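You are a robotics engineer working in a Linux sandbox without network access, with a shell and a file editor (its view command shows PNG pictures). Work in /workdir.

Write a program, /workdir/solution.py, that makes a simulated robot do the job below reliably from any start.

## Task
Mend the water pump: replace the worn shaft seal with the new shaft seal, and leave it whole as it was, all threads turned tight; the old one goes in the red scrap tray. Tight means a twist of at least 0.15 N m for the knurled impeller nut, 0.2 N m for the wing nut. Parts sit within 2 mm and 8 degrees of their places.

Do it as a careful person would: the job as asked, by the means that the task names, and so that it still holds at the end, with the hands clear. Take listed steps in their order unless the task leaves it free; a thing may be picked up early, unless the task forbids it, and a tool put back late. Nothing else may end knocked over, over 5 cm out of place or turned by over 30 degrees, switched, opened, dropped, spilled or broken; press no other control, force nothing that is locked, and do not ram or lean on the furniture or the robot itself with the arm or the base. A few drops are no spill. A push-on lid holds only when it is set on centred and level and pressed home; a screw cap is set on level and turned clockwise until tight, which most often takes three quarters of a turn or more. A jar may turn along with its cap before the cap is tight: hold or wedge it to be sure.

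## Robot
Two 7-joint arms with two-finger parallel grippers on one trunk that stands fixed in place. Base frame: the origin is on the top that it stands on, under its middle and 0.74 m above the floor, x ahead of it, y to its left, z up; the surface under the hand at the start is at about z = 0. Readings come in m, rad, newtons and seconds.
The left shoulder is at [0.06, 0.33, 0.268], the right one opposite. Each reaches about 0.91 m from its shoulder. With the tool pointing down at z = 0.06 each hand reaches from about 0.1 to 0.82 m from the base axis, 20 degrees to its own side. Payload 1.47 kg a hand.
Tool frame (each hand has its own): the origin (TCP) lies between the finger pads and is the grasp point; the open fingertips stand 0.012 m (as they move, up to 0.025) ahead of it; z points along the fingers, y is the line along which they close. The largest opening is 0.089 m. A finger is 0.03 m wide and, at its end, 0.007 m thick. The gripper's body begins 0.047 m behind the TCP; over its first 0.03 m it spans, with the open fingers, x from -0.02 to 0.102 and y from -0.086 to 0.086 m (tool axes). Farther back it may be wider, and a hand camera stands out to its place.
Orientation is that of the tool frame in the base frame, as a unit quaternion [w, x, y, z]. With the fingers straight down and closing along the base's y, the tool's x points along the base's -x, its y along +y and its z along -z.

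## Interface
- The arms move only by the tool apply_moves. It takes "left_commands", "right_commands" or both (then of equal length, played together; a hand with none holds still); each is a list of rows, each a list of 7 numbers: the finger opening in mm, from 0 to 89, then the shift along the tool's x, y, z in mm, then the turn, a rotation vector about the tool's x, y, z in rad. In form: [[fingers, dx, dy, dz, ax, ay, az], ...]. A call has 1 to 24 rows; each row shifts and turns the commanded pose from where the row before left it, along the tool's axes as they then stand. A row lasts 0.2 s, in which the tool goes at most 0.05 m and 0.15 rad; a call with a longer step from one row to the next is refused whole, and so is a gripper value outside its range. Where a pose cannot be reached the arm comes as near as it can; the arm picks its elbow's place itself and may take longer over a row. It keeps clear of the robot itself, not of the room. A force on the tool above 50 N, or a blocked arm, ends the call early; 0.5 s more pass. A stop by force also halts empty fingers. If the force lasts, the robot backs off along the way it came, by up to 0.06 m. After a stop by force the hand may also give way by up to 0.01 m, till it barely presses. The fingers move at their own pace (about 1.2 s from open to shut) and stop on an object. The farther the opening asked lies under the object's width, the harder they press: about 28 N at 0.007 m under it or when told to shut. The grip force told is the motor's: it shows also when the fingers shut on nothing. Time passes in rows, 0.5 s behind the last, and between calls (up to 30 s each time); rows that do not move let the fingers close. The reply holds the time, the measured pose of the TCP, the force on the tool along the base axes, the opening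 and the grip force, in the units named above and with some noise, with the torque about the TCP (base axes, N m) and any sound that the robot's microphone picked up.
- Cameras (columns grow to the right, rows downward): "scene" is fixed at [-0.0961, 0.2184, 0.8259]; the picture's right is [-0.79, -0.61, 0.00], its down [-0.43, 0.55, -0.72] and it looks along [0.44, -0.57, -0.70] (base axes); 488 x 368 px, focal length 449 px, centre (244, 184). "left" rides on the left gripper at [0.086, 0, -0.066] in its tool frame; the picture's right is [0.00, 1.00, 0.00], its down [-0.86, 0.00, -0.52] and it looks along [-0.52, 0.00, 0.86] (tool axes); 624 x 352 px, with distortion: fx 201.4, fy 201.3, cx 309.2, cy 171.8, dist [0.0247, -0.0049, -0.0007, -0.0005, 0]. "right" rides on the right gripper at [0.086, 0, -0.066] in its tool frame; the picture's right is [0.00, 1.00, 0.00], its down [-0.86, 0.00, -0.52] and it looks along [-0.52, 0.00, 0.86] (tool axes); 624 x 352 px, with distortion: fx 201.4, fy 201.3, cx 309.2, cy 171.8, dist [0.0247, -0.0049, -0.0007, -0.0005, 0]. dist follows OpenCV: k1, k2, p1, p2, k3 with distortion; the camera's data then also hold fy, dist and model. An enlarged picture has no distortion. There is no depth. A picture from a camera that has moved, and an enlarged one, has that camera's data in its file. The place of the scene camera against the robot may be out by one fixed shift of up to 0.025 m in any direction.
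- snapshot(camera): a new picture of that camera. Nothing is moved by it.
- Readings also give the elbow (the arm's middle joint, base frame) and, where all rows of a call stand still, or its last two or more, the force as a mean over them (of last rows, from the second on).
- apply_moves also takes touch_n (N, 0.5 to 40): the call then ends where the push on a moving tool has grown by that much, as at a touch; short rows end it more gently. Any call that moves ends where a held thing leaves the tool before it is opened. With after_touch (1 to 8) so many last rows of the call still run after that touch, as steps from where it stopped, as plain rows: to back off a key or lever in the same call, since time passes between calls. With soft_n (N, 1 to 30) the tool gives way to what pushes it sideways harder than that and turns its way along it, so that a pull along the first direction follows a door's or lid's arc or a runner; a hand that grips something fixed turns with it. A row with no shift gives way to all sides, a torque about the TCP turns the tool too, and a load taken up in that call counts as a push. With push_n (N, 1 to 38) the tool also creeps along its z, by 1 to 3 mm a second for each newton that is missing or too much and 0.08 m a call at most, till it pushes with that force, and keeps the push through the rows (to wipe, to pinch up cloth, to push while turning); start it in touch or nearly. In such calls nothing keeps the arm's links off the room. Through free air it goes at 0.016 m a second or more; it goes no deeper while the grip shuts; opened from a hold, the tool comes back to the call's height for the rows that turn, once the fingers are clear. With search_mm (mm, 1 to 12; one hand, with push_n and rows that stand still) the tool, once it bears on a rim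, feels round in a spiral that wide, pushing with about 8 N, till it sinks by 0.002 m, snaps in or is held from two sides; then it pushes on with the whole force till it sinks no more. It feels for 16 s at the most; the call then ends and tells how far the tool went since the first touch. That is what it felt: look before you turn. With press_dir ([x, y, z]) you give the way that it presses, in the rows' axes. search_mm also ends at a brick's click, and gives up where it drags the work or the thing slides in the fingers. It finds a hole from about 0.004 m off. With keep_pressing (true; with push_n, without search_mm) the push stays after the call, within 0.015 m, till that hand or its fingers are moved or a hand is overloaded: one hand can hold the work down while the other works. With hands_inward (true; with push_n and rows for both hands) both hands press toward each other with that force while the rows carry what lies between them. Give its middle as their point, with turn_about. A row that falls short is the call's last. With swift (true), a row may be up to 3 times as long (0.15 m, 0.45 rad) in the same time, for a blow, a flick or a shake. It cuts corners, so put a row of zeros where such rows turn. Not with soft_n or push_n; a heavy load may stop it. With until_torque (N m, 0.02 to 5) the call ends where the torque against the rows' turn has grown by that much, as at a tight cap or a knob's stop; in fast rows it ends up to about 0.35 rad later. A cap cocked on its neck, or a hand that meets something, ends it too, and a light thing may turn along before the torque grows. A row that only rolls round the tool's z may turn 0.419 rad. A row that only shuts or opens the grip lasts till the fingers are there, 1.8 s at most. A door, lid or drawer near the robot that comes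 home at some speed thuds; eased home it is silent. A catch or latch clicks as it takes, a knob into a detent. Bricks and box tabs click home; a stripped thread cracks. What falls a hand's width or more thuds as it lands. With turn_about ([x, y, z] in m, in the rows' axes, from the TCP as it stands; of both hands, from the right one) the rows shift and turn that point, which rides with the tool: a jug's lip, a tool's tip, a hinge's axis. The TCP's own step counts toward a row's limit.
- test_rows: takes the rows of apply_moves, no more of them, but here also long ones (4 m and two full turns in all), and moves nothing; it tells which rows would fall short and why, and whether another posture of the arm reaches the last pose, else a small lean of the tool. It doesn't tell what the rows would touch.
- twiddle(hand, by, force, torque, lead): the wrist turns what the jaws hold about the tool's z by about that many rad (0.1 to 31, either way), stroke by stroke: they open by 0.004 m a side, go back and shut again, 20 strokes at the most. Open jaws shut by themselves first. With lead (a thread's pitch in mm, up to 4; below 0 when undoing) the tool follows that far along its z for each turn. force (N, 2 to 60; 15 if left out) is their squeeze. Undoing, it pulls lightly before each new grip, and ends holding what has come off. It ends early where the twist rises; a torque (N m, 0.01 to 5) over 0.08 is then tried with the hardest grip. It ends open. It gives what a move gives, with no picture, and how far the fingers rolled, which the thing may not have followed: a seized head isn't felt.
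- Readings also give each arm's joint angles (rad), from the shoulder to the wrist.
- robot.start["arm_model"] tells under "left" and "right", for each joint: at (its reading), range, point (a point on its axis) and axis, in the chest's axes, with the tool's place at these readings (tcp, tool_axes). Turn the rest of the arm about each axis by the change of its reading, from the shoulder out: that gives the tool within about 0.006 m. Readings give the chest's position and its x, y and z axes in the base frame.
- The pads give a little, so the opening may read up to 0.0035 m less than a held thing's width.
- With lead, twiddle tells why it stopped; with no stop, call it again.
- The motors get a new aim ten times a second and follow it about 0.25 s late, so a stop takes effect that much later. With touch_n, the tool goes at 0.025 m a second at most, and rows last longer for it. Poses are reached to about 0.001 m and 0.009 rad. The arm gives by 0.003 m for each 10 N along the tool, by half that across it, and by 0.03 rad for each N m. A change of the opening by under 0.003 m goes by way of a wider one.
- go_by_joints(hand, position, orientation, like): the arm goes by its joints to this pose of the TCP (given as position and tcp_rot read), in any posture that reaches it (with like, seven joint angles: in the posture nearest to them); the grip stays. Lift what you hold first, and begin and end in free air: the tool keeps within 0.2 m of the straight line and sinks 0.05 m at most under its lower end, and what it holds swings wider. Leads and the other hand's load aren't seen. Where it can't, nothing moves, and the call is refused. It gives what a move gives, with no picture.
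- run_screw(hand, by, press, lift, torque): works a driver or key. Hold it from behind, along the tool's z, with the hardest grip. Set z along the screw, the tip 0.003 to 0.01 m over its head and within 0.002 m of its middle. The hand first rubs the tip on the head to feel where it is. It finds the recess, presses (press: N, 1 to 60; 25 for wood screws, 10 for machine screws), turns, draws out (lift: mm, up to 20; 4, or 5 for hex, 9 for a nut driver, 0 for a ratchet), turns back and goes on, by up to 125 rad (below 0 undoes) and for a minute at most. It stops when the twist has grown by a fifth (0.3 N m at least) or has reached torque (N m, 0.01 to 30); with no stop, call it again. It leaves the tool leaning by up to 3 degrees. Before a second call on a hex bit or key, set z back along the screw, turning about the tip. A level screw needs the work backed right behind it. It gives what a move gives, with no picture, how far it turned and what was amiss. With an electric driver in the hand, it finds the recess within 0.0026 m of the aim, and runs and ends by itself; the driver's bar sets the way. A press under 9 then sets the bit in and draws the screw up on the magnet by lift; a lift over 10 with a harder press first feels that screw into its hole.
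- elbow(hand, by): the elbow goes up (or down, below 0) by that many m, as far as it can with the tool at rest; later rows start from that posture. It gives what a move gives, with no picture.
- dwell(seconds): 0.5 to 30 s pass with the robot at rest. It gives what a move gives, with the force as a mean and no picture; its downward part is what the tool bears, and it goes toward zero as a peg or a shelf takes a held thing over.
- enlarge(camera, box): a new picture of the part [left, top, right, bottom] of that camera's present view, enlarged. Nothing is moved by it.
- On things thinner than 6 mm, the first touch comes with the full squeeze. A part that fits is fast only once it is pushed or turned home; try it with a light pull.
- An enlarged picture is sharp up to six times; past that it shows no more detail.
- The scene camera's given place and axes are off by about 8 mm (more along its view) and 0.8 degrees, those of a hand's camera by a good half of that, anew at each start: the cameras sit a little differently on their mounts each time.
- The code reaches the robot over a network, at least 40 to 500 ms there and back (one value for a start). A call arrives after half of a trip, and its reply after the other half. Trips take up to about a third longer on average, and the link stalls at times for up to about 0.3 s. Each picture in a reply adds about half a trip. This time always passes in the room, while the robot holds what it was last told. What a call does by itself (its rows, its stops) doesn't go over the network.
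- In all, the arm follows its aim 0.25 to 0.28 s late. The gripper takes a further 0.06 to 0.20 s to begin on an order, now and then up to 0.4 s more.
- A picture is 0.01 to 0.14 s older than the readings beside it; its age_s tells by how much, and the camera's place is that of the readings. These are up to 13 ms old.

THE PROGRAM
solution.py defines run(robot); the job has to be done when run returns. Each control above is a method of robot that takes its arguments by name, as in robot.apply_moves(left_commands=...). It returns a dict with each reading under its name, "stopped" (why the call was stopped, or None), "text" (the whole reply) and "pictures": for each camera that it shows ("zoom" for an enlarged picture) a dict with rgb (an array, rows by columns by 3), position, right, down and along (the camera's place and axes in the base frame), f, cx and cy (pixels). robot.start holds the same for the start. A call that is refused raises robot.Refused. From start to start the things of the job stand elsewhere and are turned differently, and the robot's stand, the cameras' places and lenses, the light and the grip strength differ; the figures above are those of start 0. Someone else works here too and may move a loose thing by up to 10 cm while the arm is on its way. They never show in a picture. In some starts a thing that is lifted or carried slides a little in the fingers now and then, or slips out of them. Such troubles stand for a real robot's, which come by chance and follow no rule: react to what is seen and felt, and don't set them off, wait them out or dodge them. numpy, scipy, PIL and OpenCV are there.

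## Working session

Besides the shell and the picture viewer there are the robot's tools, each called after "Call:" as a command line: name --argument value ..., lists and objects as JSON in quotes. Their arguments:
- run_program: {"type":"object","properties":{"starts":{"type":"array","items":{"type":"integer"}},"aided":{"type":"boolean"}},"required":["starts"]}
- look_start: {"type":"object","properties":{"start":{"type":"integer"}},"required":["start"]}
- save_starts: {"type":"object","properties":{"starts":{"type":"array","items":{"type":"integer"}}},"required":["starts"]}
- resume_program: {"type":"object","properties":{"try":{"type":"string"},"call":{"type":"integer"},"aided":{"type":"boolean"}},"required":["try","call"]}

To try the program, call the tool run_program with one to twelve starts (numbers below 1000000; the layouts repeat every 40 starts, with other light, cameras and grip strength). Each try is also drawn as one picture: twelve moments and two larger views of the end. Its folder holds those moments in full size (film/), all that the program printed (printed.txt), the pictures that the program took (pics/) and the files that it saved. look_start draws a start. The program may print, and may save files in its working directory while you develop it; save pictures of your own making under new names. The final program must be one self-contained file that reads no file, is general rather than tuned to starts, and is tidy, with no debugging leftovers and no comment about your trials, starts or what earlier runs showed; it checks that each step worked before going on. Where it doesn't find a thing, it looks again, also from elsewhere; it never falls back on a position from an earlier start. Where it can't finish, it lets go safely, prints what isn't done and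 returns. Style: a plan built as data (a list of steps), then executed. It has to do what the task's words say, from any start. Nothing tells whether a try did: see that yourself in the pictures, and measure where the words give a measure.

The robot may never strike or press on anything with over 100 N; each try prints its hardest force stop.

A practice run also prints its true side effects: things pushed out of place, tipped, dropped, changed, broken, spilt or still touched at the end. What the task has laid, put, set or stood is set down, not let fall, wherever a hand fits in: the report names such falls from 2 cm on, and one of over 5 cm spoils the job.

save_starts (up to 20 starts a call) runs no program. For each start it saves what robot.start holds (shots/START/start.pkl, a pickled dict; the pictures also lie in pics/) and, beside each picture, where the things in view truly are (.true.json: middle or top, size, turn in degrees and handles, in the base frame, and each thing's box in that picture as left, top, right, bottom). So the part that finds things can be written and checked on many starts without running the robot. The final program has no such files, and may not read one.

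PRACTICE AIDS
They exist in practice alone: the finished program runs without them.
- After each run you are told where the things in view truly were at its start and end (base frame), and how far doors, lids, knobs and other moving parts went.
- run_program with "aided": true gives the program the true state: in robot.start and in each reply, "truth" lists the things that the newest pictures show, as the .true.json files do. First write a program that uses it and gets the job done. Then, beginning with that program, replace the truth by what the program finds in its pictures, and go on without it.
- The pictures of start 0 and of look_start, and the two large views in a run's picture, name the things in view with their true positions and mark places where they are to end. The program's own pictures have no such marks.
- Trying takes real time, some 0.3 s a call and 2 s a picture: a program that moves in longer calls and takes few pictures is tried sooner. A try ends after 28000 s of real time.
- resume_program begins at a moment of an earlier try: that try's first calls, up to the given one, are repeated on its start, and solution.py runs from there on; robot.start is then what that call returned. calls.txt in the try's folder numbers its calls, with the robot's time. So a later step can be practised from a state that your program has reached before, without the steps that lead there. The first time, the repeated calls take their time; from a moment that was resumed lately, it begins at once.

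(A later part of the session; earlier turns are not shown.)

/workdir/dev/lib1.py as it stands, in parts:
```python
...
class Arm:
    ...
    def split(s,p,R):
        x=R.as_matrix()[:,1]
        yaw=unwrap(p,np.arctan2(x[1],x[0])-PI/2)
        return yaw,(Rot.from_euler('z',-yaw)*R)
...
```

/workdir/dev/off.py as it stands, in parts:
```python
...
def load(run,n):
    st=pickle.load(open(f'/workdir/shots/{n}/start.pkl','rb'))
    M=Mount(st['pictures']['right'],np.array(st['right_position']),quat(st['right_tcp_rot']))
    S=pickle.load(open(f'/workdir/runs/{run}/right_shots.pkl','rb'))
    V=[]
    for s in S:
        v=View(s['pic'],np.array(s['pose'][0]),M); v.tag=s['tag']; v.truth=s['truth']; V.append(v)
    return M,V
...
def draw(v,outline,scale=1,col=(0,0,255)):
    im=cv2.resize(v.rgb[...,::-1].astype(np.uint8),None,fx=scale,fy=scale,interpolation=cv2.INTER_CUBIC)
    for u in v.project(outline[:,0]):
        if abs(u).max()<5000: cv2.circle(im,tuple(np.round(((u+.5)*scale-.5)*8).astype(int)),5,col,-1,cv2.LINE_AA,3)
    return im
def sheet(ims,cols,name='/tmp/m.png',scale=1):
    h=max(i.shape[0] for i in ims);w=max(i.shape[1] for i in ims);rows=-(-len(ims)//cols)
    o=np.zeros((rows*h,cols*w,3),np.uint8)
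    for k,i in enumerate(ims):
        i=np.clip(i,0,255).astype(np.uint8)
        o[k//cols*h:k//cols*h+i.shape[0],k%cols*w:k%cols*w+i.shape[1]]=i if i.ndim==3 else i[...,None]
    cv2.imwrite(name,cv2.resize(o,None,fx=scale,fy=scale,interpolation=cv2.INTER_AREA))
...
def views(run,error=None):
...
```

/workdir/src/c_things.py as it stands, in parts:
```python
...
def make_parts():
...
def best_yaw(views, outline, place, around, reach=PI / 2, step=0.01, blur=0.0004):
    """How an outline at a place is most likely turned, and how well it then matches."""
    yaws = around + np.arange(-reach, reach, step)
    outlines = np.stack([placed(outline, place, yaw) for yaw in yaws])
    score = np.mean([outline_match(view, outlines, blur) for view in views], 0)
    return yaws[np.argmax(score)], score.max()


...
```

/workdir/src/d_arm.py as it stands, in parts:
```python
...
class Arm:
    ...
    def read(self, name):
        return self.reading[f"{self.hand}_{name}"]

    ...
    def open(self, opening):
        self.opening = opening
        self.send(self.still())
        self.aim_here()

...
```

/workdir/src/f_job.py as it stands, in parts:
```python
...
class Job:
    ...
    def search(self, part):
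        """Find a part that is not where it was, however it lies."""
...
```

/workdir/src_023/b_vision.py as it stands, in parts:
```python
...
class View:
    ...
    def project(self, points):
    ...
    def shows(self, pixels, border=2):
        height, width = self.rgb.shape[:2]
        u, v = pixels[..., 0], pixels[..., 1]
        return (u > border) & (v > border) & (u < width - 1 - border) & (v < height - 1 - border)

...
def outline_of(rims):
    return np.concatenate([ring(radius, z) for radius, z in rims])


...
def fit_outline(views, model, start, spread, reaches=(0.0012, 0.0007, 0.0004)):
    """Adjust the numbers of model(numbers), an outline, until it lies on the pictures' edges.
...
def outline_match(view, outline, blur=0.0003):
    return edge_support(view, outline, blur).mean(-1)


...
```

```bash
cd /workdir && for s in 1 2 5 8 11 12 14 26 28 37 61; do echo "== $s: $(grep -m1 '< measure' runs/024_start$s/log.txt | cut -c1-70)"; grep "< spot cover" runs/024_start$s/log.txt | sed -E 's/near \[[^]]*\] //' | cut -c1-170; done
```

```text
== 1:   42.9   < measure True [203.0, -69.9, 0.0] 0.22 [-4.9, -3.4, 4.3, -0.
 306.9      < spot cover True [203.5, -70.2, 96.0] yaw 0.5 TRUE [203.0, -70.0, 116.0] foot 96 yaw -90.0 tilt 0 tint 0.68 match [0.94 0.81 0.73] pic 17
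 328.4     < spot cover True [251.8, 204.3, 0.0] yaw 70.6 TRUE [252.0, 204.0, 20.0] foot 0 yaw -20.0 tilt 0 tint 0.58 match [0.93 0.59 0.86] pic 18
 726.4    < spot cover True [251.7, 204.5, 0.0] yaw 70.5 TRUE [252.0, 204.0, 20.0] foot 0 yaw -20.0 tilt 0 tint 0.58 match [0.93 0.58 0.88] pic 37
 789.6     < spot cover True [252.2, 204.2, 0.0] yaw 101.8 TRUE [252.0, 204.0, 20.0] foot 0 yaw 12.0 tilt 0 tint 0.60 match [0.87 0.52 0.85] pic 39
 793.1    < spot cover True [252.2, 204.3, 0.0] yaw 101.8 TRUE [252.0, 204.0, 20.0] foot 0 yaw 12.0 tilt 0 tint 0.61 match [0.9  0.57 0.87] pic 40
 852.8     < spot cover True [203.5, -70.4, 96.0] yaw 12.5 TRUE [203.0, -70.0, 116.0] foot 96 yaw -78.0 tilt 0 tint 0.70 match [0.94 0.8  0.68] pic 42
== 2:   41.7   < measure True [253.0, -120.0, 0.0] 0.12 [-1.5, -0.8, 3.0, 5.
 309.4      < spot cover True [253.3, -119.8, 96.0] yaw 0.5 TRUE [253.0, -120.0, 116.0] foot 96 yaw -90.0 tilt 0 tint 0.66 match [0.91 0.8  0.75] pic 17
 331.1     < spot cover True [216.4, 105.1, 0.0] yaw 70.2 TRUE [216.0, 105.0, 20.0] foot 0 yaw -20.0 tilt 0 tint 0.56 match [0.93 0.71 0.87] pic 18
 723.2    < spot cover True [216.1, 105.1, 0.0] yaw 70.1 TRUE [216.0, 105.0, 20.0] foot 0 yaw -20.0 tilt 0 tint 0.57 match [0.93 0.73 0.86] pic 37
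 759.5     < spot cover True [253.8, -120.5, 96.0] yaw -0.3 TRUE [253.0, -120.0, 116.0] foot 96 yaw -90.0 tilt 0 tint 0.67 match [0.94 0.75 0.75] pic 39
== 5:   42.7   < measure True [203.0, -70.0, 0.0] -0.11 [5.2, -0.6, 3.9, -1.
 315.3      < spot cover True [203.2, -70.0, 96.0] yaw -0.0 TRUE [203.0, -70.0, 116.0] foot 96 yaw -90.0 tilt 0 tint 0.77 match [0.96 0.81 0.8 ] pic 19
 338.6     < spot cover True [146.4, 144.5, 0.0] yaw 79.7 TRUE [147.0, 144.0, 20.0] foot 0 yaw -10.0 tilt 0 tint 0.71 match [0.9  0.7  0.79] pic 20
 714.8    < spot cover True [146.4, 144.7, 0.0] yaw 79.6 TRUE [147.0, 144.0, 20.0] foot 0 yaw -10.0 tilt 0 tint 0.72 match [0.91 0.69 0.83] pic 37
 753.4     < spot cover True [204.1, -70.4, 96.0] yaw -0.1 TRUE [203.0, -70.0, 116.0] foot 96 yaw -90.0 tilt 0 tint 0.78 match [0.94 0.81 0.73] pic 39
== 8:   40.6   < measure True [203.2, -69.9, 0.0] 0.15 [0.9, -3.9, 4.9, 6.2,
 295.0      < spot cover True [203.4, -70.1, 96.0] yaw -0.0 TRUE [203.0, -70.0, 116.0] foot 96 yaw -90.0 tilt 0 tint 0.67 match [0.96 0.79 0.73] pic 17
 315.6     < spot cover True [144.7, 140.6, 0.0] yaw 79.7 TRUE [144.0, 140.0, 20.0] foot 0 yaw -10.0 tilt 0 tint 0.60 match [0.91 0.64 0.76] pic 18
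 744.1    < spot cover True [144.9, 140.5, 0.0] yaw 79.7 TRUE [144.0, 140.0, 20.0] foot 0 yaw -10.0 tilt 0 tint 0.58 match [0.92 0.7  0.77] pic 41
 779.1     < spot cover True [203.8, -70.3, 96.0] yaw 0.5 TRUE [203.0, -70.0, 116.0] foot 96 yaw -90.0 tilt 0 tint 0.70 match [0.96 0.81 0.76] pic 43
== 11:   32.7   < measure True [202.9, -69.9, 0.0] 0.22 [5.9, 1.7, -8.7, -7.2
 262.9      < spot cover True [203.0, -70.2, 96.0] yaw 0.5 TRUE [203.0, -70.0, 116.0] foot 96 yaw -90.0 tilt 0 tint 0.62 match [0.94 0.82 0.78] pic 17
 280.8     < spot cover True [179.9, 152.5, 0.0] yaw 74.1 TRUE [180.0, 152.0, 20.0] foot 0 yaw -16.0 tilt 0 tint 0.51 match [0.91 0.4  0.79] pic 18
 638.6    < spot cover True [180.0, 152.1, 0.0] yaw 74.1 TRUE [180.0, 152.0, 20.0] foot 0 yaw -16.0 tilt 0 tint 0.51 match [0.92 0.49 0.79] pic 42
 663.8     < spot cover True [203.3, -69.6, 96.0] yaw 0.4 TRUE [203.0, -70.0, 116.0] foot 96 yaw -90.0 tilt 0 tint 0.63 match [0.92 0.84 0.69] pic 44
== 12:   39.4   < measure True [252.9, -120.1, 0.0] -0.02 [2.1, 3.4, 8.5, -8.
 299.6      < spot cover True [253.2, -119.9, 96.0] yaw 0.5 TRUE [253.0, -120.0, 116.0] foot 96 yaw -90.0 tilt 0 tint 0.69 match [0.95 0.83 0.72] pic 17
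 320.7     < spot cover True [172.9, 92.5, 0.0] yaw 75.4 TRUE [173.0, 92.0, 20.0] foot 0 yaw -15.0 tilt 0 tint 0.61 match [0.92 0.71 0.81] pic 18
 711.0    < spot cover False [172.9, 92.5, 0.0] yaw 75.4 TRUE [195.0, 42.0, 20.0] foot 0 yaw -15.0 tilt 0  pic 37
 713.9     < spot cover True [195.5, 42.0, 0.0] yaw 75.4 TRUE [195.0, 42.0, 20.0] foot 0 yaw -15.0 tilt 0 tint 0.62 match [0.97 0.8  0.92] pic 39
 718.6    < spot cover True [195.4, 42.0, 0.0] yaw 75.3 TRUE [195.0, 42.0, 20.0] foot 0 yaw -15.0 tilt 0 tint 0.58 match [0.93 0.76 0.84] pic 40
 801.1     < spot cover True [175.6, 90.8, 0.0] yaw 89.5 TRUE [175.0, 91.0, 20.0] foot 0 yaw 0.0 tilt 0 tint 0.61 match [0.98 0.72 0.91] pic 43
 806.2    < spot cover True [175.3, 91.0, 0.0] yaw 89.5 TRUE [175.0, 91.0, 20.0] foot 0 yaw 0.0 tilt 0 tint 0.60 match [0.94 0.69 0.78] pic 44
 834.8     < spot cover True [253.6, -120.1, 96.0] yaw 0.8 TRUE [253.0, -120.0, 116.0] foot 96 yaw -90.0 tilt 0 tint 0.71 match [0.95 0.85 0.77] pic 46
== 14:   38.0   < measure True [203.0, -69.8, 0.0] 0.14 [2.1, 8.4, -6.6, 3.4,
 277.7      < spot cover True [203.1, -70.1, 96.0] yaw 0.5 TRUE [203.0, -70.0, 116.0] foot 96 yaw -90.0 tilt 0 tint 0.52 match [0.95 0.75 0.81] pic 17
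 296.8     < spot cover True [219.8, 156.5, 0.0] yaw 72.0 TRUE [220.0, 156.0, 20.0] foot 0 yaw -18.0 tilt 0 tint 0.44 match [0.91 0.5  0.81] pic 18
 659.5    < spot cover True [219.9, 156.5, 0.0] yaw 71.9 TRUE [220.0, 156.0, 20.0] foot 0 yaw -18.0 tilt 0 tint 0.44 match [0.94 0.48 0.83] pic 44
 693.4     < spot cover True [203.8, -70.1, 96.0] yaw -0.4 TRUE [203.0, -70.0, 116.0] foot 96 yaw -90.0 tilt 0 tint 0.53 match [0.95 0.79 0.68] pic 46
== 26:   39.8   < measure True [203.0, -69.9, 0.0] 0.12 [-2.7, 1.4, -1.4, 10.
 291.7      < spot cover True [203.0, -70.0, 96.0] yaw 0.5 TRUE [203.0, -70.0, 116.0] foot 96 yaw -90.0 tilt 0 tint 0.63 match [0.96 0.75 0.78] pic 17
 312.8     < spot cover True [227.0, 154.0, 0.0] yaw 71.0 TRUE [227.0, 154.0, 20.0] foot 0 yaw -19.0 tilt 0 tint 0.51 match [0.92 0.55 0.84] pic 18
 687.0    < spot cover True [227.0, 154.1, 0.0] yaw 70.9 TRUE [227.0, 154.0, 20.0] foot 0 yaw -19.0 tilt 0 tint 0.53 match [0.93 0.53 0.85] pic 37
 724.4     < spot cover True [202.8, -70.3, 96.0] yaw 1.1 TRUE [203.0, -70.0, 116.0] foot 96 yaw -89.0 tilt 0 tint 0.64 match [0.95 0.79 0.75] pic 39
== 28:   39.7   < measure True [202.9, -69.9, 0.0] 0.05 [-7.9, 0.6, 5.4, 5.0,
 308.2      < spot cover True [203.3, -69.9, 96.0] yaw 0.5 TRUE [203.0, -70.0, 116.0] foot 96 yaw -90.0 tilt 0 tint 0.53 match [0.95 0.8  0.71] pic 17
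 331.0     < spot cover True [174.3, 151.1, 0.0] yaw 76.9 TRUE [174.0, 151.0, 20.0] foot 0 yaw -13.0 tilt 0 tint 0.45 match [0.93 0.55 0.82] pic 18
 775.4    < spot cover True [174.4, 151.1, 0.0] yaw 76.8 TRUE [174.0, 151.0, 20.0] foot 0 yaw -13.0 tilt 0 tint 0.46 match [0.93 0.56 0.82] pic 41
 815.7     < spot cover True [203.4, -69.7, 96.0] yaw -0.1 TRUE [203.0, -70.0, 116.0] foot 96 yaw -90.0 tilt 0 tint 0.52 match [0.93 0.84 0.69] pic 43
== 37:   35.5   < measure True [203.0, -70.0, 0.0] -0.04 [-1.7, -2.3, -1.5, 0
 370.8      < spot cover True [196.7, -59.6, 96.0] yaw 2.2 TRUE [197.0, -60.0, 116.0] foot 96 yaw -88.0 tilt 0 tint 0.68 match [0.95 0.79 0.82] pic 34
 389.5     < spot cover True [324.7, 128.9, 0.0] yaw 60.8 TRUE [325.0, 129.0, 20.0] foot 0 yaw -29.0 tilt 0 tint 0.54 match [0.92 0.67 0.85] pic 35
 766.0    < spot cover True [324.7, 129.1, 0.0] yaw 60.7 TRUE [325.0, 129.0, 20.0] foot 0 yaw -29.0 tilt 0 tint 0.53 match [0.94 0.7  0.86] pic 57
 790.9     < spot cover True [197.1, -59.3, 96.0] yaw 1.0 TRUE [197.0, -59.0, 116.0] foot 96 yaw -89.0 tilt 0 tint 0.69 match [0.95 0.84 0.79] pic 59
== 61:   33.1   < measure True [252.8, -120.0, 0.0] 0.03 [5.6, 0.8, -8.9, 10.
 273.0      < spot cover True [253.4, -119.9, 96.0] yaw -0.0 TRUE [253.0, -120.0, 116.0] foot 96 yaw -90.0 tilt 0 tint 0.72 match [0.95 0.75 0.69] pic 18
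 291.1     < spot cover True [196.6, 101.5, 0.0] yaw 72.4 TRUE [197.0, 101.0, 20.0] foot 0 yaw -17.0 tilt 0 tint 0.58 match [0.93 0.62 0.82] pic 19
 800.6    < spot cover True [196.7, 101.7, 0.0] yaw 72.9 TRUE [197.0, 101.0, 20.0] foot 0 yaw -17.0 tilt 0 tint 0.57 match [0.94 0.62 0.8 ] pic 58
 830.6     < spot cover True [253.0, -120.1, 96.0] yaw -0.1 TRUE [253.0, -120.0, 116.0] foot 96 yaw -90.0 tilt 0 tint 0.74 match [0.95 0.78 0.66] pic 60
```

```bash
cd /workdir && awk '/> follow cover/{c++} c==2' runs/024_start1/log.txt | head -64 | cut -c1-200
```

```text
 719.8  > follow cover dict
 719.8   > pick_up cover
 719.8    < best_stance S([251.8, 204.3, 46.0] y70 t0)
 719.8    > travel S([251.8, 204.3, 91.0] y70 t0)
 724.8       #337 apply 7  p [252.4, 204.6, 163.6] y70 l0.2 F [-0.6, -0.5, 0.0] T 0.01 w53.6 g0 J3 0.6 J7 0.2 
 726.4       #338 apply 4  p [251.7, 202.5, 89.4] y70 l0.0 F [0.7, 0.4, 0.1] T 0.0 w53.6 g0 J3 0.5 J7 0.2 
 726.4    < spot cover near [251.8, 204.3, 0.0] True [251.7, 204.5, 0.0] yaw 70.5 TRUE [252.0, 204.0, 20.0] foot 0 yaw -20.0 tilt 0 tint 0.58 match [0.93 0.58 0.88] pic 37
 726.4    > close_on cover S([251.7, 204.5, 46.0] y70 t0)
 728.2       #340 apply 2  p [250.9, 202.7, 65.5] y70 l0.0 F [0.3, 0.0, -1.0] T 0.02 w53.6 g0 J3 0.5 J7 0.2 
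 729.2       #341 apply 1  p [251.7, 204.3, 67.0] y70 l0.0 F [-1.2, -0.3, -0.2] T -0.03 w53.6 g0 J3 0.5 J7 0.2 
 731.0       #342 apply 5 touch=6 p [252.6, 205.9, 46.5] y70 l0.0 F [0.1, -0.5, -0.8] T -0.02 w53.6 g0 J3 0.5 J7 0.3 
 733.0       #343 apply 2  p [251.9, 204.2, 45.7] y70 l0.1 F [-0.2, -0.5, 0.5] T -0.03 w39.9 g28 J3 0.5 J7 0.3 
 733.0    < hold [0.3, -0.0, 45.7] gap 39.9
 733.0    > lift cover 0.045
 736.0       #344 apply 11 touch=14 p [250.9, 204.2, 93.0] y70 l0.1 F [-0.4, -0.4, -4.3] T -0.01 w39.9 g28 J3 0.5 J7 0.2 
 736.0   > insert cover
 736.0     > travel S([153.1, -73.3, 200.0] y13 t0)
 738.4        #345 apply 3  p [250.3, 201.3, 199.5] y70 l0.1 F [0.0, -0.3, -3.2] T -0.01 w39.9 g28 J3 0.6 J7 0.2 
 741.2        #346 apply 10  p [151.6, -71.9, 198.1] y13 l0.3 F [-0.8, 0.1, -4.3] T 0.01 w39.9 g27 J3 0.5 J7 0.7 
 741.2    > pump_stands
 741.2    < pump_stands True
 741.2    > travel S([202.7, -69.9, 181.7] y-0 t0)
 743.1       #348 apply 3  p [199.7, -68.7, 179.9] y0 l0.2 F [-0.2, 0.3, -2.6] T -0.02 w39.9 g28 J3 0.5 J7 0.8 
 744.1      #349 apply 1  p [203.5, -70.0, 182.3] y0 l0.1 F [0.6, -0.2, -4.7] T 0.01 w39.9 g28 J3 0.5 J7 0.8 
 745.5      #350 apply 3 touch=3 p [204.6, -70.1, 170.5] y-0 l0.4 F [0.5, 0.1, -4.0] T 0.01 w39.9 g28 J3 0.5 J7 0.8 
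 746.4      #351 apply 1  p [202.9, -70.6, 169.0] y0 l0.2 F [0.4, -0.5, -4.4] T 0.01 w39.9 g28 J3 0.5 J7 0.8 
 748.3      #352 apply 9 touch=3 p [203.0, -70.8, 157.2] y-0 l0.3 F [-0.4, 0.8, -4.5] T -0.01 w39.9 g27 J3 0.5 J7 0.8 stopped in row 6 : the force on the tool changed by as much as was asked
 750.4      #353 apply 7 touch=8 p [203.6, -69.6, 146.8] y-0 l0.4 F [-0.8, -0.6, -1.3] T 0.02 w39.9 g28 J3 0.5 J7 0.8 stopped in row 6 : the force on the tool changed by as much as was asked
 761.5      #354 apply 8 push_=10 searc=4 p [203.5, -70.4, 145.9] y-0 l0.0 F [0.0, 1.7, -2.9] T 0.06 w39.9 g28 J3 0.5 J7 0.8 the right tool went since the first touch: [-0.0002, -0.0009, -0.0009] | st
 762.7      #355 apply 3 touch=8 p [203.5, -70.3, 145.6] y-0 l0.1 F [-0.5, 0.2, -2.4] T 0.01 w39.9 g27 J3 0.5 J7 0.8 stopped in row 3 : the force on the tool changed by as much as was asked
 767.4      #356 apply 8 push_=10 searc=4 p [202.6, -70.2, 145.5] y-1 l0.5 F [0.3, -0.8, -2.1] T 0.09 w39.9 g27 J3 0.5 J7 0.8 the right tool went since the first touch: [-0.001, -0.0002, -0.0002] | st
 768.7      #357 apply 3 touch=8 p [202.6, -69.9, 145.5] y-1 l0.5 F [-0.8, -0.1, -3.3] T 0.01 w39.9 g28 J3 0.5 J7 0.8 stopped in row 3 : the force on the tool changed by as much as was asked
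 773.9      #358 apply 8 push_=10 searc=4 p [203.1, -70.5, 144.9] y-1 l0.4 F [-0.2, 0.7, -1.4] T -0.06 w39.9 g28 J3 0.5 J7 0.8 the right tool went since the first touch: [0.0008, -0.0008, -0.0003] | s
 773.9    !! TROUBLE the cover does not go on
 773.9  > recover
 774.8     #359 apply 1  p [203.4, -70.4, 144.9] y-1 l0.4 F [-0.4, 0.2, -2.8] T 0.03 w39.9 g28 J3 0.5 J7 0.8 
 777.2     #360 apply 8 touch=9 p [204.7, -71.1, 175.3] y-1 l0.2 F [-0.7, 0.2, -3.9] T 0.0 w39.9 g28 J3 0.5 J7 0.8 
 777.2   > park cover
 777.2    < best_stance S([252.1, 203.7, 45.7] y99 t0)
 777.2    > set_down S([252.1, 203.7, 45.7] y99 t0) table
 777.2     > travel S([252.1, 203.7, 65.7] y99 t0)
 780.9        #361 apply 13  p [253.6, 203.1, 172.9] y99 l0.1 F [0.0, -0.7, -3.1] T -0.03 w39.9 g28 J3 0.6 J7 -0.3 
 782.7        #362 apply 5  p [253.4, 203.9, 62.8] y99 l0.2 F [0.4, 1.2, -3.9] T 0.02 w39.9 g28 J3 0.6 J7 -0.2 
 783.8       #363 apply 1  p [252.1, 203.2, 66.9] y99 l0.2 F [-0.3, 0.1, -3.8] T 0.01 w39.9 g28 J3 0.6 J7 -0.2 
 785.3       #364 apply 3 touch=3 p [251.8, 204.2, 56.3] y99 l0.2 F [0.0, 0.3, -4.8] T -0.01 w39.9 g28 J3 0.5 J7 -0.2 
 786.9       #365 apply 11 touch=2.5 p [252.2, 204.5, 54.3] y99 l0.3 F [-0.2, -0.1, -2.9] T 0.02 w39.9 g27 J3 0.5 J7 -0.2 stopped in row 4 : the force on the tool changed by as much as was asked
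 786.9     > let_go table [252.4, 204.8, 0.0]
 788.0        #366 apply 1  p [251.9, 203.9, 54.2] y99 l0.2 F [-0.5, -0.4, -0.2] T -0.01 w54.6 g0 J3 0.5 J7 -0.2 
 789.6        #367 apply 4  p [251.7, 204.2, 98.4] y99 l0.3 F [0.5, 0.2, 0.1] T -0.02 w54.6 g0 J3 0.6 J7 -0.3 
 789.6     < spot cover near [252.4, 204.8, 0.0] True [252.2, 204.2, 0.0] yaw 101.8 TRUE [252.0, 204.0, 20.0] foot 0 yaw 12.0 tilt 0 tint 0.60 match [0.87 0.52 0.85] pic 39
```

```bash
cd /workdir && cat > dev/slides.py <<'E'
import re,glob,sys,numpy as np
for d in sorted(glob.glob('runs/%s_start*'%sys.argv[1])):
    try: L=open(d+'/log.txt').read().split('\n')
    except: continue
    hold=None; n=0
    for i,l in enumerate(L):
        m=re.search(r'> close_on (.*) S\(.* t(-?\d+)\)',l)
        if m: name,tilt=m.group(1),int(m.group(2))
        m=re.search(r'< hold \[(.*)\] gap (\S+)',l)
        if m: hold=eval(m.group(1)); gap=float(m.group(2))
        m=re.search(r'> set_down S\(\[(.*)\] y(-?\d+) t(-?\d+)',l)
        if m: want=eval(m.group(1)); wy=int(m.group(2))
        if '> let_go t' in l:
            m=re.search(r'p \[([^\]]*)\].* w(\S+)',L[i-1]); z=eval(m.group(1))[2]; g=float(m.group(2))
            sp=[x for x in L[i:i+6] if '< spot' in x]
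            off=''
            if sp:
                m=re.search(r'near \[([^\]]*)\] (\w+) \[([^\]]*)\] yaw (\S+)',sp[0]); off=np.round(np.subtract(eval(m.group(3)),eval(m.group(1)))[:2],1); ok=m.group(2)
            n+=1
            if abs(z-want[2])>1.8 or abs(g-gap)>.5 or np.hypot(*off)>1.8 or ok!='True': print(d[5:],name,'tilt',tilt,'dz %.1f'%(z-want[2]),'gap %.1f>%.1f'%(gap,g),'off',off,ok,'yaw',wy,m.group(4))
    print(d[5:],'n',n)
E
python3 dev/slides.py 024 | grep -v " n [0-9]"; python3 dev/slides.py 021 2>&1 | grep -v " n [0-9]" | head -30; cat dev/ins.py; for p in cover impeller "knurled nut" "new seal"; do echo $p; python3 dev/ins.py "$p" '024'; done 2>&1 | cut -c1-170
```

```text
Traceback (most recent call last):
  File "/workdir/dev/slides.py", line 14, in <module>
    m=re.search(r'p \[([^\]]*)\].* w(\S+)',L[i-1]); z=eval(m.group(1))[2]; g=float(m.group(2))
                                                                             ~~~~~^^^^^^^^^^^^
ValueError: could not convert string to float: 'as'
import re,glob,sys
name=sys.argv[1]
for f in sorted(glob.glob('/workdir/runs/%s_start*/log.txt'%sys.argv[2])):
    L=open(f).read().split('\n'); out=[]; on=False; gap=''
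    for l in L:
        m=re.search(r'< hold (\[.*\]) gap (\S+)',l)
        if m: gap=m[2]
        if '> insert '+name in l: on=True; out.append('| g'+gap)
        elif on and ('> secure' in l or 'TROUBLE' in l or '> park' in l):
            on=False; out.append('!!' if 'TROUBLE' in l else 'park' if 'park' in l else 'ok')
        elif on:
            m=re.search(r'#\d+ apply \d+ (\S*) ?(\S*) ?p \[(\S+), (\S+), (\S+)\] y(\S+) l(\S+).*  *w([0-9.]+) g',l)
            if m and ('stopped' in l or m[1]=='touch=8'): out.append('%s%s%s'%('S' if 'searc' in l else 't',m[5],'(l%s)'%m[7] if float(m[7])>1 else '')+(' w'+m[8] if abs(float(m[8])-float(gap))>.35 else ''))
    print(f.split('/')[-2][4:],' '.join(out))
cover
start1 | g39.9 t157.2 t146.8 S145.9 t145.6 S145.5 t145.5 S144.9 !! | g40.2 t161.4 w39.5 t160.8 w39.5 S152.9(l5.4) w39.2 t155.5(l2.6) w39.2 S144.1(l2.8) w39.2 t143.9(l1.9)
start11 | g39.7 t145.0 t142.0 ok
start12 | g39.9 t160.0 w39.3 t159.9 w39.3 S153.2(l4.4) w39.3 t155.0(l2.0) w39.3 t151.2 w39.3 !! | g39.6 t141.9 ok
start14 | g39.9 t145.1 t144.4 S140.9 ok
start2 | g39.8 t156.7 t143.6 S140.9 ok
start26 | g40.0 t144.7 t144.2 S140.2 ok
start28 | g40.0 t157.0 t145.7 S140.3 ok
start32 
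start37 | g40.1 t142.7 ok
start5 | g40.0 t144.9 t144.6 S141.2 ok
start61 | g39.8 t157.5 t141.6 ok
start8 | g40.0 t145.5 t143.4 S140.9 ok
impeller
start1 | g22.0 t130.2 t121.2 ok
start11 | g22.0 t202.1 w0.0 !! | g22.1 t134.7 w21.7 t120.8 w21.7 ok
start12 | g21.9 t121.0 ok
start14 | g22.1 t121.9 w21.5 ok
start2 | g22.1 t121.5 ok
start26 | g22.0 t134.2 t133.9 S120.2 ok
start28 | g21.8 t134.9 t134.8 S119.8 ok
start32 
start37 | g22.1 t135.8 t135.2 S121.0 ok
start5 | g21.9 t122.0 ok
start61 | g21.9 t122.1 ok
start8 | g22.0 t135.4 t122.1 ok
knurled nut
start1 | g22.0 t137.7 ok
start11 | g22.0 t138.7 ok
start12 | g22.2 t137.7 ok
start14 | g21.8 t138.5 ok
start2 | g21.5 t138.6 ok
start26 | g21.8 t138.6 ok
start28 | g21.7 t137.1 ok
start32 
start37 | g21.9 t139.2 w21.5 S137.4 w21.5 ok
start5 | g21.9 t137.6 ok
start61 | g22.2 t200.4 w0.0 !! | g21.9 park | g22.1 t143.0 w21.5 S142.8 w21.5 !!
start8 | g21.4 t138.0 ok
new seal
start1 | g25.1 park | g24.8 t128.1 t103.0 ok
start11 | g24.9 t102.9 ok
start12 | g24.7 park | g24.8 t103.9 ok
start14 | g24.8 park | g25.2 t129.1 t128.6 S103.0 ok
start2 | g24.9 park | g25.0 t128.3 t128.5 S102.7 ok
start26 | g25.0 park | g24.9 t122.9 t103.5 ok
start28 | g24.5 park | g24.8 t127.8 t127.6 S101.3 ok
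start32 
start37 | g24.7 park | g25.0 t104.4 ok
start5 | g24.7 t116.0 t103.2 ok
start61 | g24.9 park | g25.2 park | g24.5 park | g24.9 park | g24.8 park | g24.9 t119.3 t102.7 !!
start8 | g24.8 park | g24.9 t129.2 t129.0 S101.2 okTraceback (most recent call last):
  File "/workdir/dev/slides.py", line 14, in <module>
    m=re.search(r'p \[([^\]]*)\].* w(\S+)',L[i-1]); z=eval(m.group(1))[2]; g=float(m.group(2))
                                                                             ~~~~~^^^^^^^^^^^^
ValueError: could not convert string to float: 'as'
```

```bash
cd /workdir && sed -i 's/\.\* w(\\S+)/.* w([0-9.]+) g/' dev/slides.py && python3 dev/slides.py 024 | grep -v " n [0-9]"; python3 dev/slides.py 021 2>&1 | grep -v " n [0-9]" | head -30; python3 dev/slides.py 024 | grep " n [0-9]" | tr '\n' ' '; grep -h "< hold" runs/024_start*/log.txt | wc -l
```

```text
024_start1 cover tilt 0 dz 8.6 gap 39.9>39.9 off [-0.2 -0.6] True yaw 99 101.8
024_start11 cover tilt 0 dz 6.4 gap 39.8>39.8 off [0.2 0.6] True yaw 76 74.1
024_start12 second wing nut tilt 0 dz 2.6 gap 3.6>3.6 off [-0.2 -0.3] True yaw 46 45.7
024_start37 knurled nut tilt 0 dz 0.0 gap 22.1>21.4 off [ 1.7 -0.1] True yaw -2 68.2
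024_start37 new seal tilt 7 dz 3.0 gap 24.7>24.7 off [-0.3  0.4] True yaw -76 -183.7
024_start61 cover tilt 0 dz 5.5 gap 39.9>39.9 off [-0.6 -0.1] True yaw 72 72.4
Traceback (most recent call last):
  File "/workdir/dev/slides.py", line 20, in <module>
    if abs(z-want[2])>1.8 or abs(g-gap)>.5 or np.hypot(*off)>1.8 or ok!='True': print(d[5:],name,'tilt',tilt,'dz %.1f'%(z-want[2]),'gap %.1f>%.1f'%(gap,g),'off',off,ok,'yaw',wy,m.group(4))
             ^^^^
NameError: name 'want' is not defined
024_start1 n 8 024_start11 n 6 024_start12 n 7 024_start14 n 7 024_start2 n 7 024_start26 n 7 024_start28 n 8 024_start32 n 0 024_start37 n 7 024_start5 n 7 024_start61 n 12 024_start8 n 7 164
```

```bash
cd /workdir && cat > dev/inhand.py <<'E'
import re,glob,sys,pickle,numpy as np
from scipy.spatial.transform import Rotation
for d in sorted(glob.glob('runs/%s_start*'%sys.argv[1])):
    for f in sorted(glob.glob(d+'/v*.pkl')):
        v=pickle.load(open(f,'rb')); p=v['pic']
        tool=Rotation.from_matrix(np.column_stack([p[n] for n in('right','down','along')]))*Rotation.from_quat(v['axes']).inv()
        for t in v['truth'] or []:
            if 'centre' not in t or 'foot_top_z' not in t: continue
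            q=tool.inv().apply(np.array(t['centre'])-v['tcp'])*1000
            if abs(q[0])<15 and abs(q[1])<6 and 0<q[2]<45 and t['foot_top_z'][0]>.125:
                m=tool.as_matrix(); y=np.degrees(np.arctan2(m[0,1],-m[1,1]))
                print(d[5:],f[-8:-4],'t%.0f'%v['t'],t['name'][:14],np.round(q,0),'tilt',t.get('tilt'),'dyaw %.0f'%((t['yaw']-y)%180))
E
python3 dev/inhand.py 024 | awk '{print}' | sort -k4,5 -s | cut -c1-100
```

```text
024_start1 v032 t584 brass impeller [-0.  0. 25.] tilt 0 dyaw 89
024_start11 v037 t508 brass impeller [ 0. -0. 24.] tilt 0 dyaw 60
024_start12 v032 t564 brass impeller [-1.  0. 26.] tilt 0 dyaw 91
024_start14 v039 t532 brass impeller [-0. -0. 26.] tilt 1 dyaw 168
024_start2 v032 t584 brass impeller [-0.  1. 25.] tilt 0 dyaw 90
024_start26 v032 t545 brass impeller [ 2. -0. 25.] tilt 0 dyaw 90
024_start28 v032 t596 brass impeller [ 0. -1. 26.] tilt 0 dyaw 89
024_start37 v052 t624 brass impeller [ 1. -0. 25.] tilt 0 dyaw 90
024_start5 v032 t571 brass impeller [ 0. -1. 25.] tilt 0 dyaw 90
024_start61 v042 t610 brass impeller [ 0.  0. 26.] tilt 0 dyaw 91
024_start8 v036 t586 brass impeller [ 0. -0. 26.] tilt 0 dyaw 90
024_start12 v035 t598 knurled impell [ 0. -0. 22.] tilt 1 dyaw 116
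024_start14 v042 t561 knurled impell [-1. -0. 22.] tilt 0 dyaw 106
024_start2 v035 t620 knurled impell [ 1. -0. 22.] tilt 1 dyaw 77
024_start26 v035 t583 knurled impell [-1. -0. 21.] tilt 0 dyaw 106
024_start28 v039 t644 knurled impell [-0.  0. 21.] tilt 0 dyaw 97
024_start8 v039 t621 knurled impell [ 1.  0. 22.] tilt 0 dyaw 104
024_start1 v029 t542 new shaft seal [ 0. -0. 21.] tilt 0 dyaw 17
024_start11 v027 t450 new shaft seal [ 1.  0. 21.] tilt 1 dyaw 13
024_start12 v029 t529 new shaft seal [ 0.  1. 22.] tilt 0 dyaw 147
024_start14 v029 t483 new shaft seal [ 1. -0. 22.] tilt 0 dyaw 71
024_start2 v029 t545 new shaft seal [ 0. -0. 21.] tilt 0 dyaw 131
024_start26 v029 t510 new shaft seal [-0. -0. 21.] tilt 0 dyaw 114
024_start28 v029 t554 new shaft seal [ 0. -0. 20.] tilt 1 dyaw 99
024_start37 v049 t594 new shaft seal [ 1. -0. 22.] tilt 1 dyaw 22
024_start5 v029 t531 new shaft seal [ 0. -0. 21.] tilt 0 dyaw 140
024_start61 v038 t564 new shaft seal [ 1.  0. 21.] tilt 1 dyaw 41
024_start8 v033 t539 new shaft seal [ 1. -0. 21.] tilt 0 dyaw 45
024_start1 v038 t741 pump cover [ 1.  0. 31.] tilt 0 dyaw 91
024_start1 v041 t808 pump cover [ 0. -0. 27.] tilt 0 dyaw 97
024_start11 v043 t650 pump cover [ 0.  0. 26.] tilt 0 dyaw 88
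024_start12 v041 t732 pump cover [-0.  0. 27.] tilt 0 dyaw 100
024_start12 v045 t820 pump cover [-0. -1. 26.] tilt 1 dyaw 76
024_start14 v045 t673 pump cover [ 1. -0. 26.] tilt 0 dyaw 90
024_start2 v038 t737 pump cover [ 2. -0. 25.] tilt 0 dyaw 90
024_start26 v038 t700 pump cover [-1.  0. 25.] tilt 0 dyaw 89
024_start28 v042 t790 pump cover [ 1. -1. 26.] tilt 0 dyaw 90
024_start37 v058 t778 pump cover [-1. -0. 26.] tilt 0 dyaw 91
024_start5 v038 t730 pump cover [-0. -1. 25.] tilt 0 dyaw 90
024_start61 v059 t815 pump cover [ 0.  0. 25.] tilt 0 dyaw 90
024_start8 v042 t758 pump cover [-1. -0. 26.] tilt 0 dyaw 90
024_start1 v044 t872 wing nut [ 1.  0. 26.] tilt 1 dyaw 140
024_start1 v047 t1019 wing nut [ 0.  1. 25.] tilt 0 dyaw 140
024_start11 v046 t681 wing nut [ 0. -0. 25.] tilt 0 dyaw 140
024_start11 v049 t811 wing nut [-0.  0. 26.] tilt 0 dyaw 140
024_start12 v048 t853 wing nut [ 0. -0. 26.] tilt 0 dyaw 140
024_start12 v051 t993 wing nut [ 0.  1. 26.] tilt 0 dyaw 140
024_start14 v048 t709 wing nut [-1.  0. 25.] tilt 0 dyaw 140
024_start14 v051 t841 wing nut [-0.  1. 25.] tilt 0 dyaw 140
024_start2 v041 t779 wing nut [-0. -0. 25.] tilt 0 dyaw 140
024_start2 v044 t922 wing nut [ 0. -0. 25.] tilt 0 dyaw 140
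024_start26 v041 t742 wing nut [ 0. -0. 26.] tilt 0 dyaw 140
024_start26 v044 t889 wing nut [ 0. -0. 27.] tilt 0 dyaw 140
024_start28 v045 t836 wing nut [-1.  1. 26.] tilt 1 dyaw 140
024_start28 v050 t1023 wing nut [-1.  0. 26.] tilt 0 dyaw 140
024_start37 v061 t808 wing nut [-0.  1. 25.] tilt 0 dyaw 140
024_start37 v064 t944 wing nut [ 0. -0. 24.] tilt 1 dyaw 140
024_start5 v043 t795 wing nut [-0.  0. 26.] tilt 0 dyaw 140
024_start5 v046 t945 wing nut [ 0.  1. 27.] tilt 1 dyaw 139
024_start61 v064 t869 wing nut [ 0. -0. 26.] tilt 0 dyaw 140
024_start61 v067 t1000 wing nut [ 1. -0. 26.] tilt 0 dyaw 140
024_start8 v045 t797 wing nut [ 0. -1. 26.] tilt 0 dyaw 140
024_start8 v048 t936 wing nut [ 1.  1. 25.] tilt 0 dyaw 140
```

```bash
cd /workdir && cat dev/off.py; cat dev/fake.py; cat mont.py
```

```text
import pickle,glob,sys,time
sys.path.insert(0,'/workdir')
for f in sorted(glob.glob('/workdir/src/[a-e]_*.py')): exec(compile(open(f).read(),f,'exec'))
np.set_printoptions(precision=2,suppress=True,linewidth=170)
def quat(q): return Rotation.from_quat([*q[1:],q[0]])
def load(run,n):
    st=pickle.load(open(f'/workdir/shots/{n}/start.pkl','rb'))
    M=Mount(st['pictures']['right'],np.array(st['right_position']),quat(st['right_tcp_rot']))
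    S=pickle.load(open(f'/workdir/runs/{run}/right_shots.pkl','rb'))
    V=[]
    for s in S:
        v=View(s['pic'],np.array(s['pose'][0]),M); v.tag=s['tag']; v.truth=s['truth']; V.append(v)
    return M,V
def true(v,name): return [t for t in v.truth if t['name']==name]
def draw(v,outline,scale=1,col=(0,0,255)):
    im=cv2.resize(v.rgb[...,::-1].astype(np.uint8),None,fx=scale,fy=scale,interpolation=cv2.INTER_CUBIC)
    for u in v.project(outline[:,0]):
        if abs(u).max()<5000: cv2.circle(im,tuple(np.round(((u+.5)*scale-.5)*8).astype(int)),5,col,-1,cv2.LINE_AA,3)
    return im
def sheet(ims,cols,name='/tmp/m.png',scale=1):
    h=max(i.shape[0] for i in ims);w=max(i.shape[1] for i in ims);rows=-(-len(ims)//cols)
    o=np.zeros((rows*h,cols*w,3),np.uint8)
    for k,i in enumerate(ims):
        i=np.clip(i,0,255).astype(np.uint8)
        o[k//cols*h:k//cols*h+i.shape[0],k%cols*w:k%cols*w+i.shape[1]]=i if i.ndim==3 else i[...,None]
    cv2.imwrite(name,cv2.resize(o,None,fx=scale,fy=scale,interpolation=cv2.INTER_AREA))
SET=[0,4,6,13,15,17,22,27,31,34,36,38]
def views(run,error=None):
    V=[];M=None
    for f in sorted(glob.glob(f'/workdir/runs/{run}/v[0-9]*.pkl')):
        d=pickle.load(open(f,'rb'))
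        if M is None:
            M=Mount.__new__(Mount); M.place=d['place']; M.axes=Rotation.from_quat(d['axes'])
        M.error=d['error']; v=View(d['pic'],d['tcp'],M); v.truth=d['truth'] or []; v.pic=d['pic']; v.t=d['t']; V.append(v)
    return M,V
import pickle,glob,sys,time,json
for f in sorted(glob.glob('/workdir/src/[a-g]_*.py')): exec(compile(open(f).read(),f,'exec'))
np.set_printoptions(precision=2,suppress=True,linewidth=170)
class R:
    Refused=KeyError
    def __init__(s,n): s.start=pickle.load(open(f'/workdir/shots/{n}/start.pkl','rb'))
    def test_rows(s,**k): return {'text':''}
def layout(n):
    T={}
    for f in glob.glob(f'/workdir/shots/{n}/pics/*.true.json'):
        d=json.load(open(f))
        for t in (d if isinstance(d,list) else d.get('things',d)):
            if 'centre' in t: T[t['name']]=t
    j=Job(R(n)); b=j.bench
    b.pump=at(T['pump cover']['centre'],0.); b.pump_yaw=0.
    if 'scrap tray' in T: b.tray=at(T['scrap tray']['centre'],0.); b.tray_yaw=np.radians(T['scrap tray']['yaw'])
    if 'leaflet' in T:
        L=T['leaflet']; q=placed(b.grid.points()-at(L['centre'],0.),0.,-np.radians(L['yaw']))
        ins=np.minimum(L['size'][0]/2-abs(q[...,0]),L['size'][1]/2-abs(q[...,1])); b.others=np.clip(3*ins,0,.29)
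    return j,T
import sys,cv2,numpy as np,os
def mont(files,out,cols=2,scale=1.0,label=True):
    ims=[cv2.imread(f) if isinstance(f,str) else f for f in files]
    h=max(i.shape[0] for i in ims);w=max(i.shape[1] for i in ims)
    t=[]
    for f,i in zip(files,ims):
        c=np.zeros((h,w,3),np.uint8);c[:i.shape[0],:i.shape[1]]=i
        c=cv2.resize(c,None,fx=scale,fy=scale,interpolation=cv2.INTER_CUBIC if scale>1 else cv2.INTER_AREA)
        if label and isinstance(f,str): cv2.putText(c,os.path.basename(f)[:-4],(3,14),0,.5,(0,255,255),1)
        t.append(c)
    while len(t)%cols:t.append(np.zeros_like(t[0]))
    cv2.imwrite(out,np.vstack([np.hstack(t[r:r+cols]) for r in range(0,len(t),cols)]))
if __name__=='__main__':
    mont(sys.argv[3:],'/tmp/m.png',int(sys.argv[1]),float(sys.argv[2]))
```

```bash
cd /workdir && cat > dev/t30.py <<'E'
exec(open('/workdir/dev/off.py').read())
P=make_parts()
def see_held(view, part, foot, side):
    rims=outline_of(part.rims)
    def model(x): return rims+foot+x[0]*side+x[1]*UPRIGHT+x[2]*np.cross(UPRIGHT,side)
    shifts=list(product(np.arange(-0.006,0.0061,0.0006),np.arange(-0.010,0.0031,0.0006),[0.0]))
    best=shifts[np.argmax(outline_match(view,np.stack([model(x) for x in shifts]),0.0005))]
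    x=fit_outline([view],model,best,[0.001,0.002,0.001],(0.0006,0.0004))
    return x,outline_match(view,model(x)),model(x)
K={'brass impeller':'impeller','knurled impeller nut':'knurled nut','new shaft seal':'new seal','pump cover':'cover','wing nut':'first wing nut'}
ims=[]
for s in (1,2,5,8,11,12,14,26,28,37,61):
    M,V=views('024_start%d'%s)
    for k,v in enumerate(V):
        for t in v.truth:
            if t['name'] not in K or 'foot_top_z' not in t: continue
            q=v.tool.inv().apply(np.array(t['centre'])-v.tcp)*1000
            if abs(q[0])<15 and abs(q[1])<6 and 0<q[2]<45 and t['foot_top_z'][0]>.125:
                part=P[K[t['name']]]; foot=v.tcp+v.tool.apply([0,0,part.grip]); side=v.tool.apply([1,0,0])
                t0=time.time(); x,m,o=see_held(v,part,foot,side)
                tr=np.array([q[0],part.grip*1000-part.height*500-q[2]])
                y=''
                if part.name=='cover':
                    ty=np.arctan2(side[1],side[0]); yy,mm=best_yaw([v],part.marks,foot+x[0]*side+x[1]*UPRIGHT,ty,.4); y='yaw %.1f true %.1f m %.2f'%(np.degrees(yy-ty),(t['yaw']-np.degrees(ty))%180-90,mm)
                print(s,k,part.name,x*1000,'true',tr.round(1),'m %.2f'%m,'vis %.2f'%v.shows(v.project(o[:,0])).mean(),y)
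                if s in(1,12): ims.append(draw(v,o))
sheet(ims[:12],3,scale=.75)
E
python3 dev/t30.py | sort -k3,3 -s
```

```text
1 38 cover [ 0.   -5.21 -0.08] true [ 0.5 -5.1] m 0.12 vis 0.13 yaw 20.1 true 1.1 m 0.07
1 41 cover [ 0.09 -2.16  0.06] true [ 0.4 -1.2] m 0.12 vis 0.13 yaw 16.6 true 7.3 m 0.03
2 38 cover [ 1.24 -5.17 -0.15] true [1.5 0.9] m 0.12 vis 0.13 yaw 20.6 true -0.1 m 0.05
5 38 cover [-0.16 -4.9  -0.06] true [-0.3  0.6] m 0.12 vis 0.13 yaw 21.8 true 0.1 m 0.03
8 42 cover [-0.71 -4.54 -0.11] true [-1.1  0.2] m 0.12 vis 0.13 yaw 22.3 true 0.3 m 0.06
11 43 cover [-0.66 -6.57 -0.18] true [ 0.3 -0.1] m 0.11 vis 0.13 yaw 21.8 true -2.0 m 0.06
12 41 cover [-0.2  -6.54 -0.14] true [-0.  -0.8] m 0.12 vis 0.13 yaw 15.5 true 9.5 m 0.06
12 45 cover [-0.21 -5.16 -0.08] true [-0.1  0.5] m 0.12 vis 0.13 yaw -13.8 true -13.6 m 0.13
14 45 cover [ 0.63  0.12 -0.16] true [0.5 0.2] m 0.12 vis 0.12 yaw 22.3 true 0.1 m 0.02
26 38 cover [-1.2  -6.29 -0.1 ] true [-0.8  1.1] m 0.11 vis 0.13 yaw 20.1 true -0.7 m 0.07
28 42 cover [ 1.   -0.43  0.05] true [1.  0.2] m 0.12 vis 0.12 yaw 21.2 true 0.0 m 0.04
37 58 cover [-0.4  -0.83  0.05] true [-0.6 -0.2] m 0.11 vis 0.12 yaw 16.0 true 0.8 m 0.02
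61 59 cover [ 0.88 -4.35 -0.  ] true [0.4 1.1] m 0.12 vis 0.14 yaw 21.8 true -0.3 m 0.05
1 44 first wing nut [ -6. -10.   0.] true [ 1.  -0.5] m 0.00 vis 0.00 
1 47 first wing nut [ -6. -10.   0.] true [0.2 0.9] m 0.00 vis 0.00 
2 41 first wing nut [ -6. -10.   0.] true [-0.1  0.5] m 0.00 vis 0.00 
2 44 first wing nut [ -6. -10.   0.] true [0.5 0.6] m 0.00 vis 0.00 
5 43 first wing nut [ -6. -10.   0.] true [-0.1 -0.1] m 0.00 vis 0.00 
5 46 first wing nut [ -6. -10.   0.] true [ 0.1 -1.1] m 0.00 vis 0.00 
8 45 first wing nut [ -6. -10.   0.] true [ 0.4 -0.2] m 0.00 vis 0.00 
8 48 first wing nut [ -6. -10.   0.] true [0.6 0.6] m 0.00 vis 0.00 
11 46 first wing nut [ -6. -10.   0.] true [0.4 0.1] m 0.00 vis 0.00 
11 49 first wing nut [ -6. -10.   0.] true [-0.  -0.7] m 0.00 vis 0.00 
12 48 first wing nut [ -6. -10.   0.] true [ 0.4 -0.6] m 0.00 vis 0.00 
12 51 first wing nut [ -6. -10.   0.] true [ 0.1 -0.2] m 0.00 vis 0.00 
14 48 first wing nut [ -6. -10.   0.] true [-0.8  0.6] m 0.00 vis 0.00 
14 51 first wing nut [ -6. -10.   0.] true [-0.   0.5] m 0.00 vis 0.00 
26 41 first wing nut [ -6. -10.   0.] true [ 0.3 -0.2] m 0.00 vis 0.00 
26 44 first wing nut [ -6. -10.   0.] true [ 0.2 -1. ] m 0.00 vis 0.00 
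28 45 first wing nut [ -6. -10.   0.] true [-0.7 -0.6] m 0.00 vis 0.00 
28 50 first wing nut [ -6. -10.   0.] true [-0.7 -0.2] m 0.00 vis 0.00 
37 61 first wing nut [ -6. -10.   0.] true [-0.4  0.2] m 0.00 vis 0.00 
37 64 first wing nut [ -6. -10.   0.] true [0.5 1.1] m 0.00 vis 0.00 
61 64 first wing nut [ -6. -10.   0.] true [ 0.2 -0.2] m 0.00 vis 0.00 
61 67 first wing nut [ -6. -10.   0.] true [ 0.6 -0.1] m 0.00 vis 0.00 
1 32 impeller [ -6. -10.   0.] true [-0.3  0.1] m 0.00 vis 0.00 
2 32 impeller [ -6. -10.   0.] true [-0.5  0.4] m 0.00 vis 0.00 
5 32 impeller [ -6. -10.   0.] true [ 0.4 -0.3] m 0.00 vis 0.00 
8 36 impeller [ -6. -10.   0.] true [ 0.3 -0.5] m 0.00 vis 0.00 
11 37 impeller [ -6. -10.   0.] true [0.5 0.7] m 0.00 vis 0.00 
12 32 impeller [ -6. -10.   0.] true [-1.5 -0.4] m 0.00 vis 0.00 
14 39 impeller [ -6. -10.   0.] true [-0.4 -0.7] m 0.00 vis 0.00 
26 32 impeller [ -6. -10.   0.] true [1.5 0.3] m 0.00 vis 0.00 
28 32 impeller [ -6. -10.   0.] true [ 0.4 -0.6] m 0.00 vis 0.00 
37 52 impeller [ -6. -10.   0.] true [ 0.6 -0. ] m 0.00 vis 0.00 
61 42 impeller [ -6. -10.   0.] true [ 0.2 -0.4] m 0.00 vis 0.00 
2 35 knurled nut [ -6. -10.   0.] true [ 0.9 -0.3] m 0.00 vis 0.00 
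8 39 knurled nut [ -6. -10.   0.] true [ 0.8 -0.1] m 0.00 vis 0.00 
12 35 knurled nut [ -6. -10.   0.] true [0.1 0.1] m 0.00 vis 0.00 
14 42 knurled nut [ -6. -10.   0.] true [-0.5 -0.3] m 0.00 vis 0.00 
26 35 knurled nut [ -6. -10.   0.] true [-1.3  0.6] m 0.00 vis 0.00 
28 39 knurled nut [ -6. -10.   0.] true [-0.2  1.2] m 0.00 vis 0.00 
1 29 new seal [ -6. -10.   0.] true [ 0.2 -0.1] m 0.00 vis 0.00 
2 29 new seal [ -6. -10.   0.] true [0.2 0.6] m 0.00 vis 0.00 
5 29 new seal [ -6. -10.   0.] true [0.1 0.3] m 0.00 vis 0.00 
8 33 new seal [ -6. -10.   0.] true [ 0.6 -0. ] m 0.00 vis 0.00 
11 27 new seal [ -6. -10.   0.] true [1.3 0.2] m 0.00 vis 0.00 
12 29 new seal [ -6. -10.   0.] true [ 0.2 -0.7] m 0.00 vis 0.00 
14 29 new seal [ -6. -10.   0.] true [ 0.8 -0.7] m 0.00 vis 0.00 
26 29 new seal [ -6. -10.   0.] true [-0.1  0.2] m 0.00 vis 0.00 
28 29 new seal [ -6. -10.   0.] true [0.4 1.5] m 0.00 vis 0.00 
37 49 new seal [ -6. -10.   0.] true [ 1.  -0.9] m 0.00 vis 0.00 
61 38 new seal [ -6. -10.   0.] true [0.5 0.6] m 0.00 vis 0.00 
```

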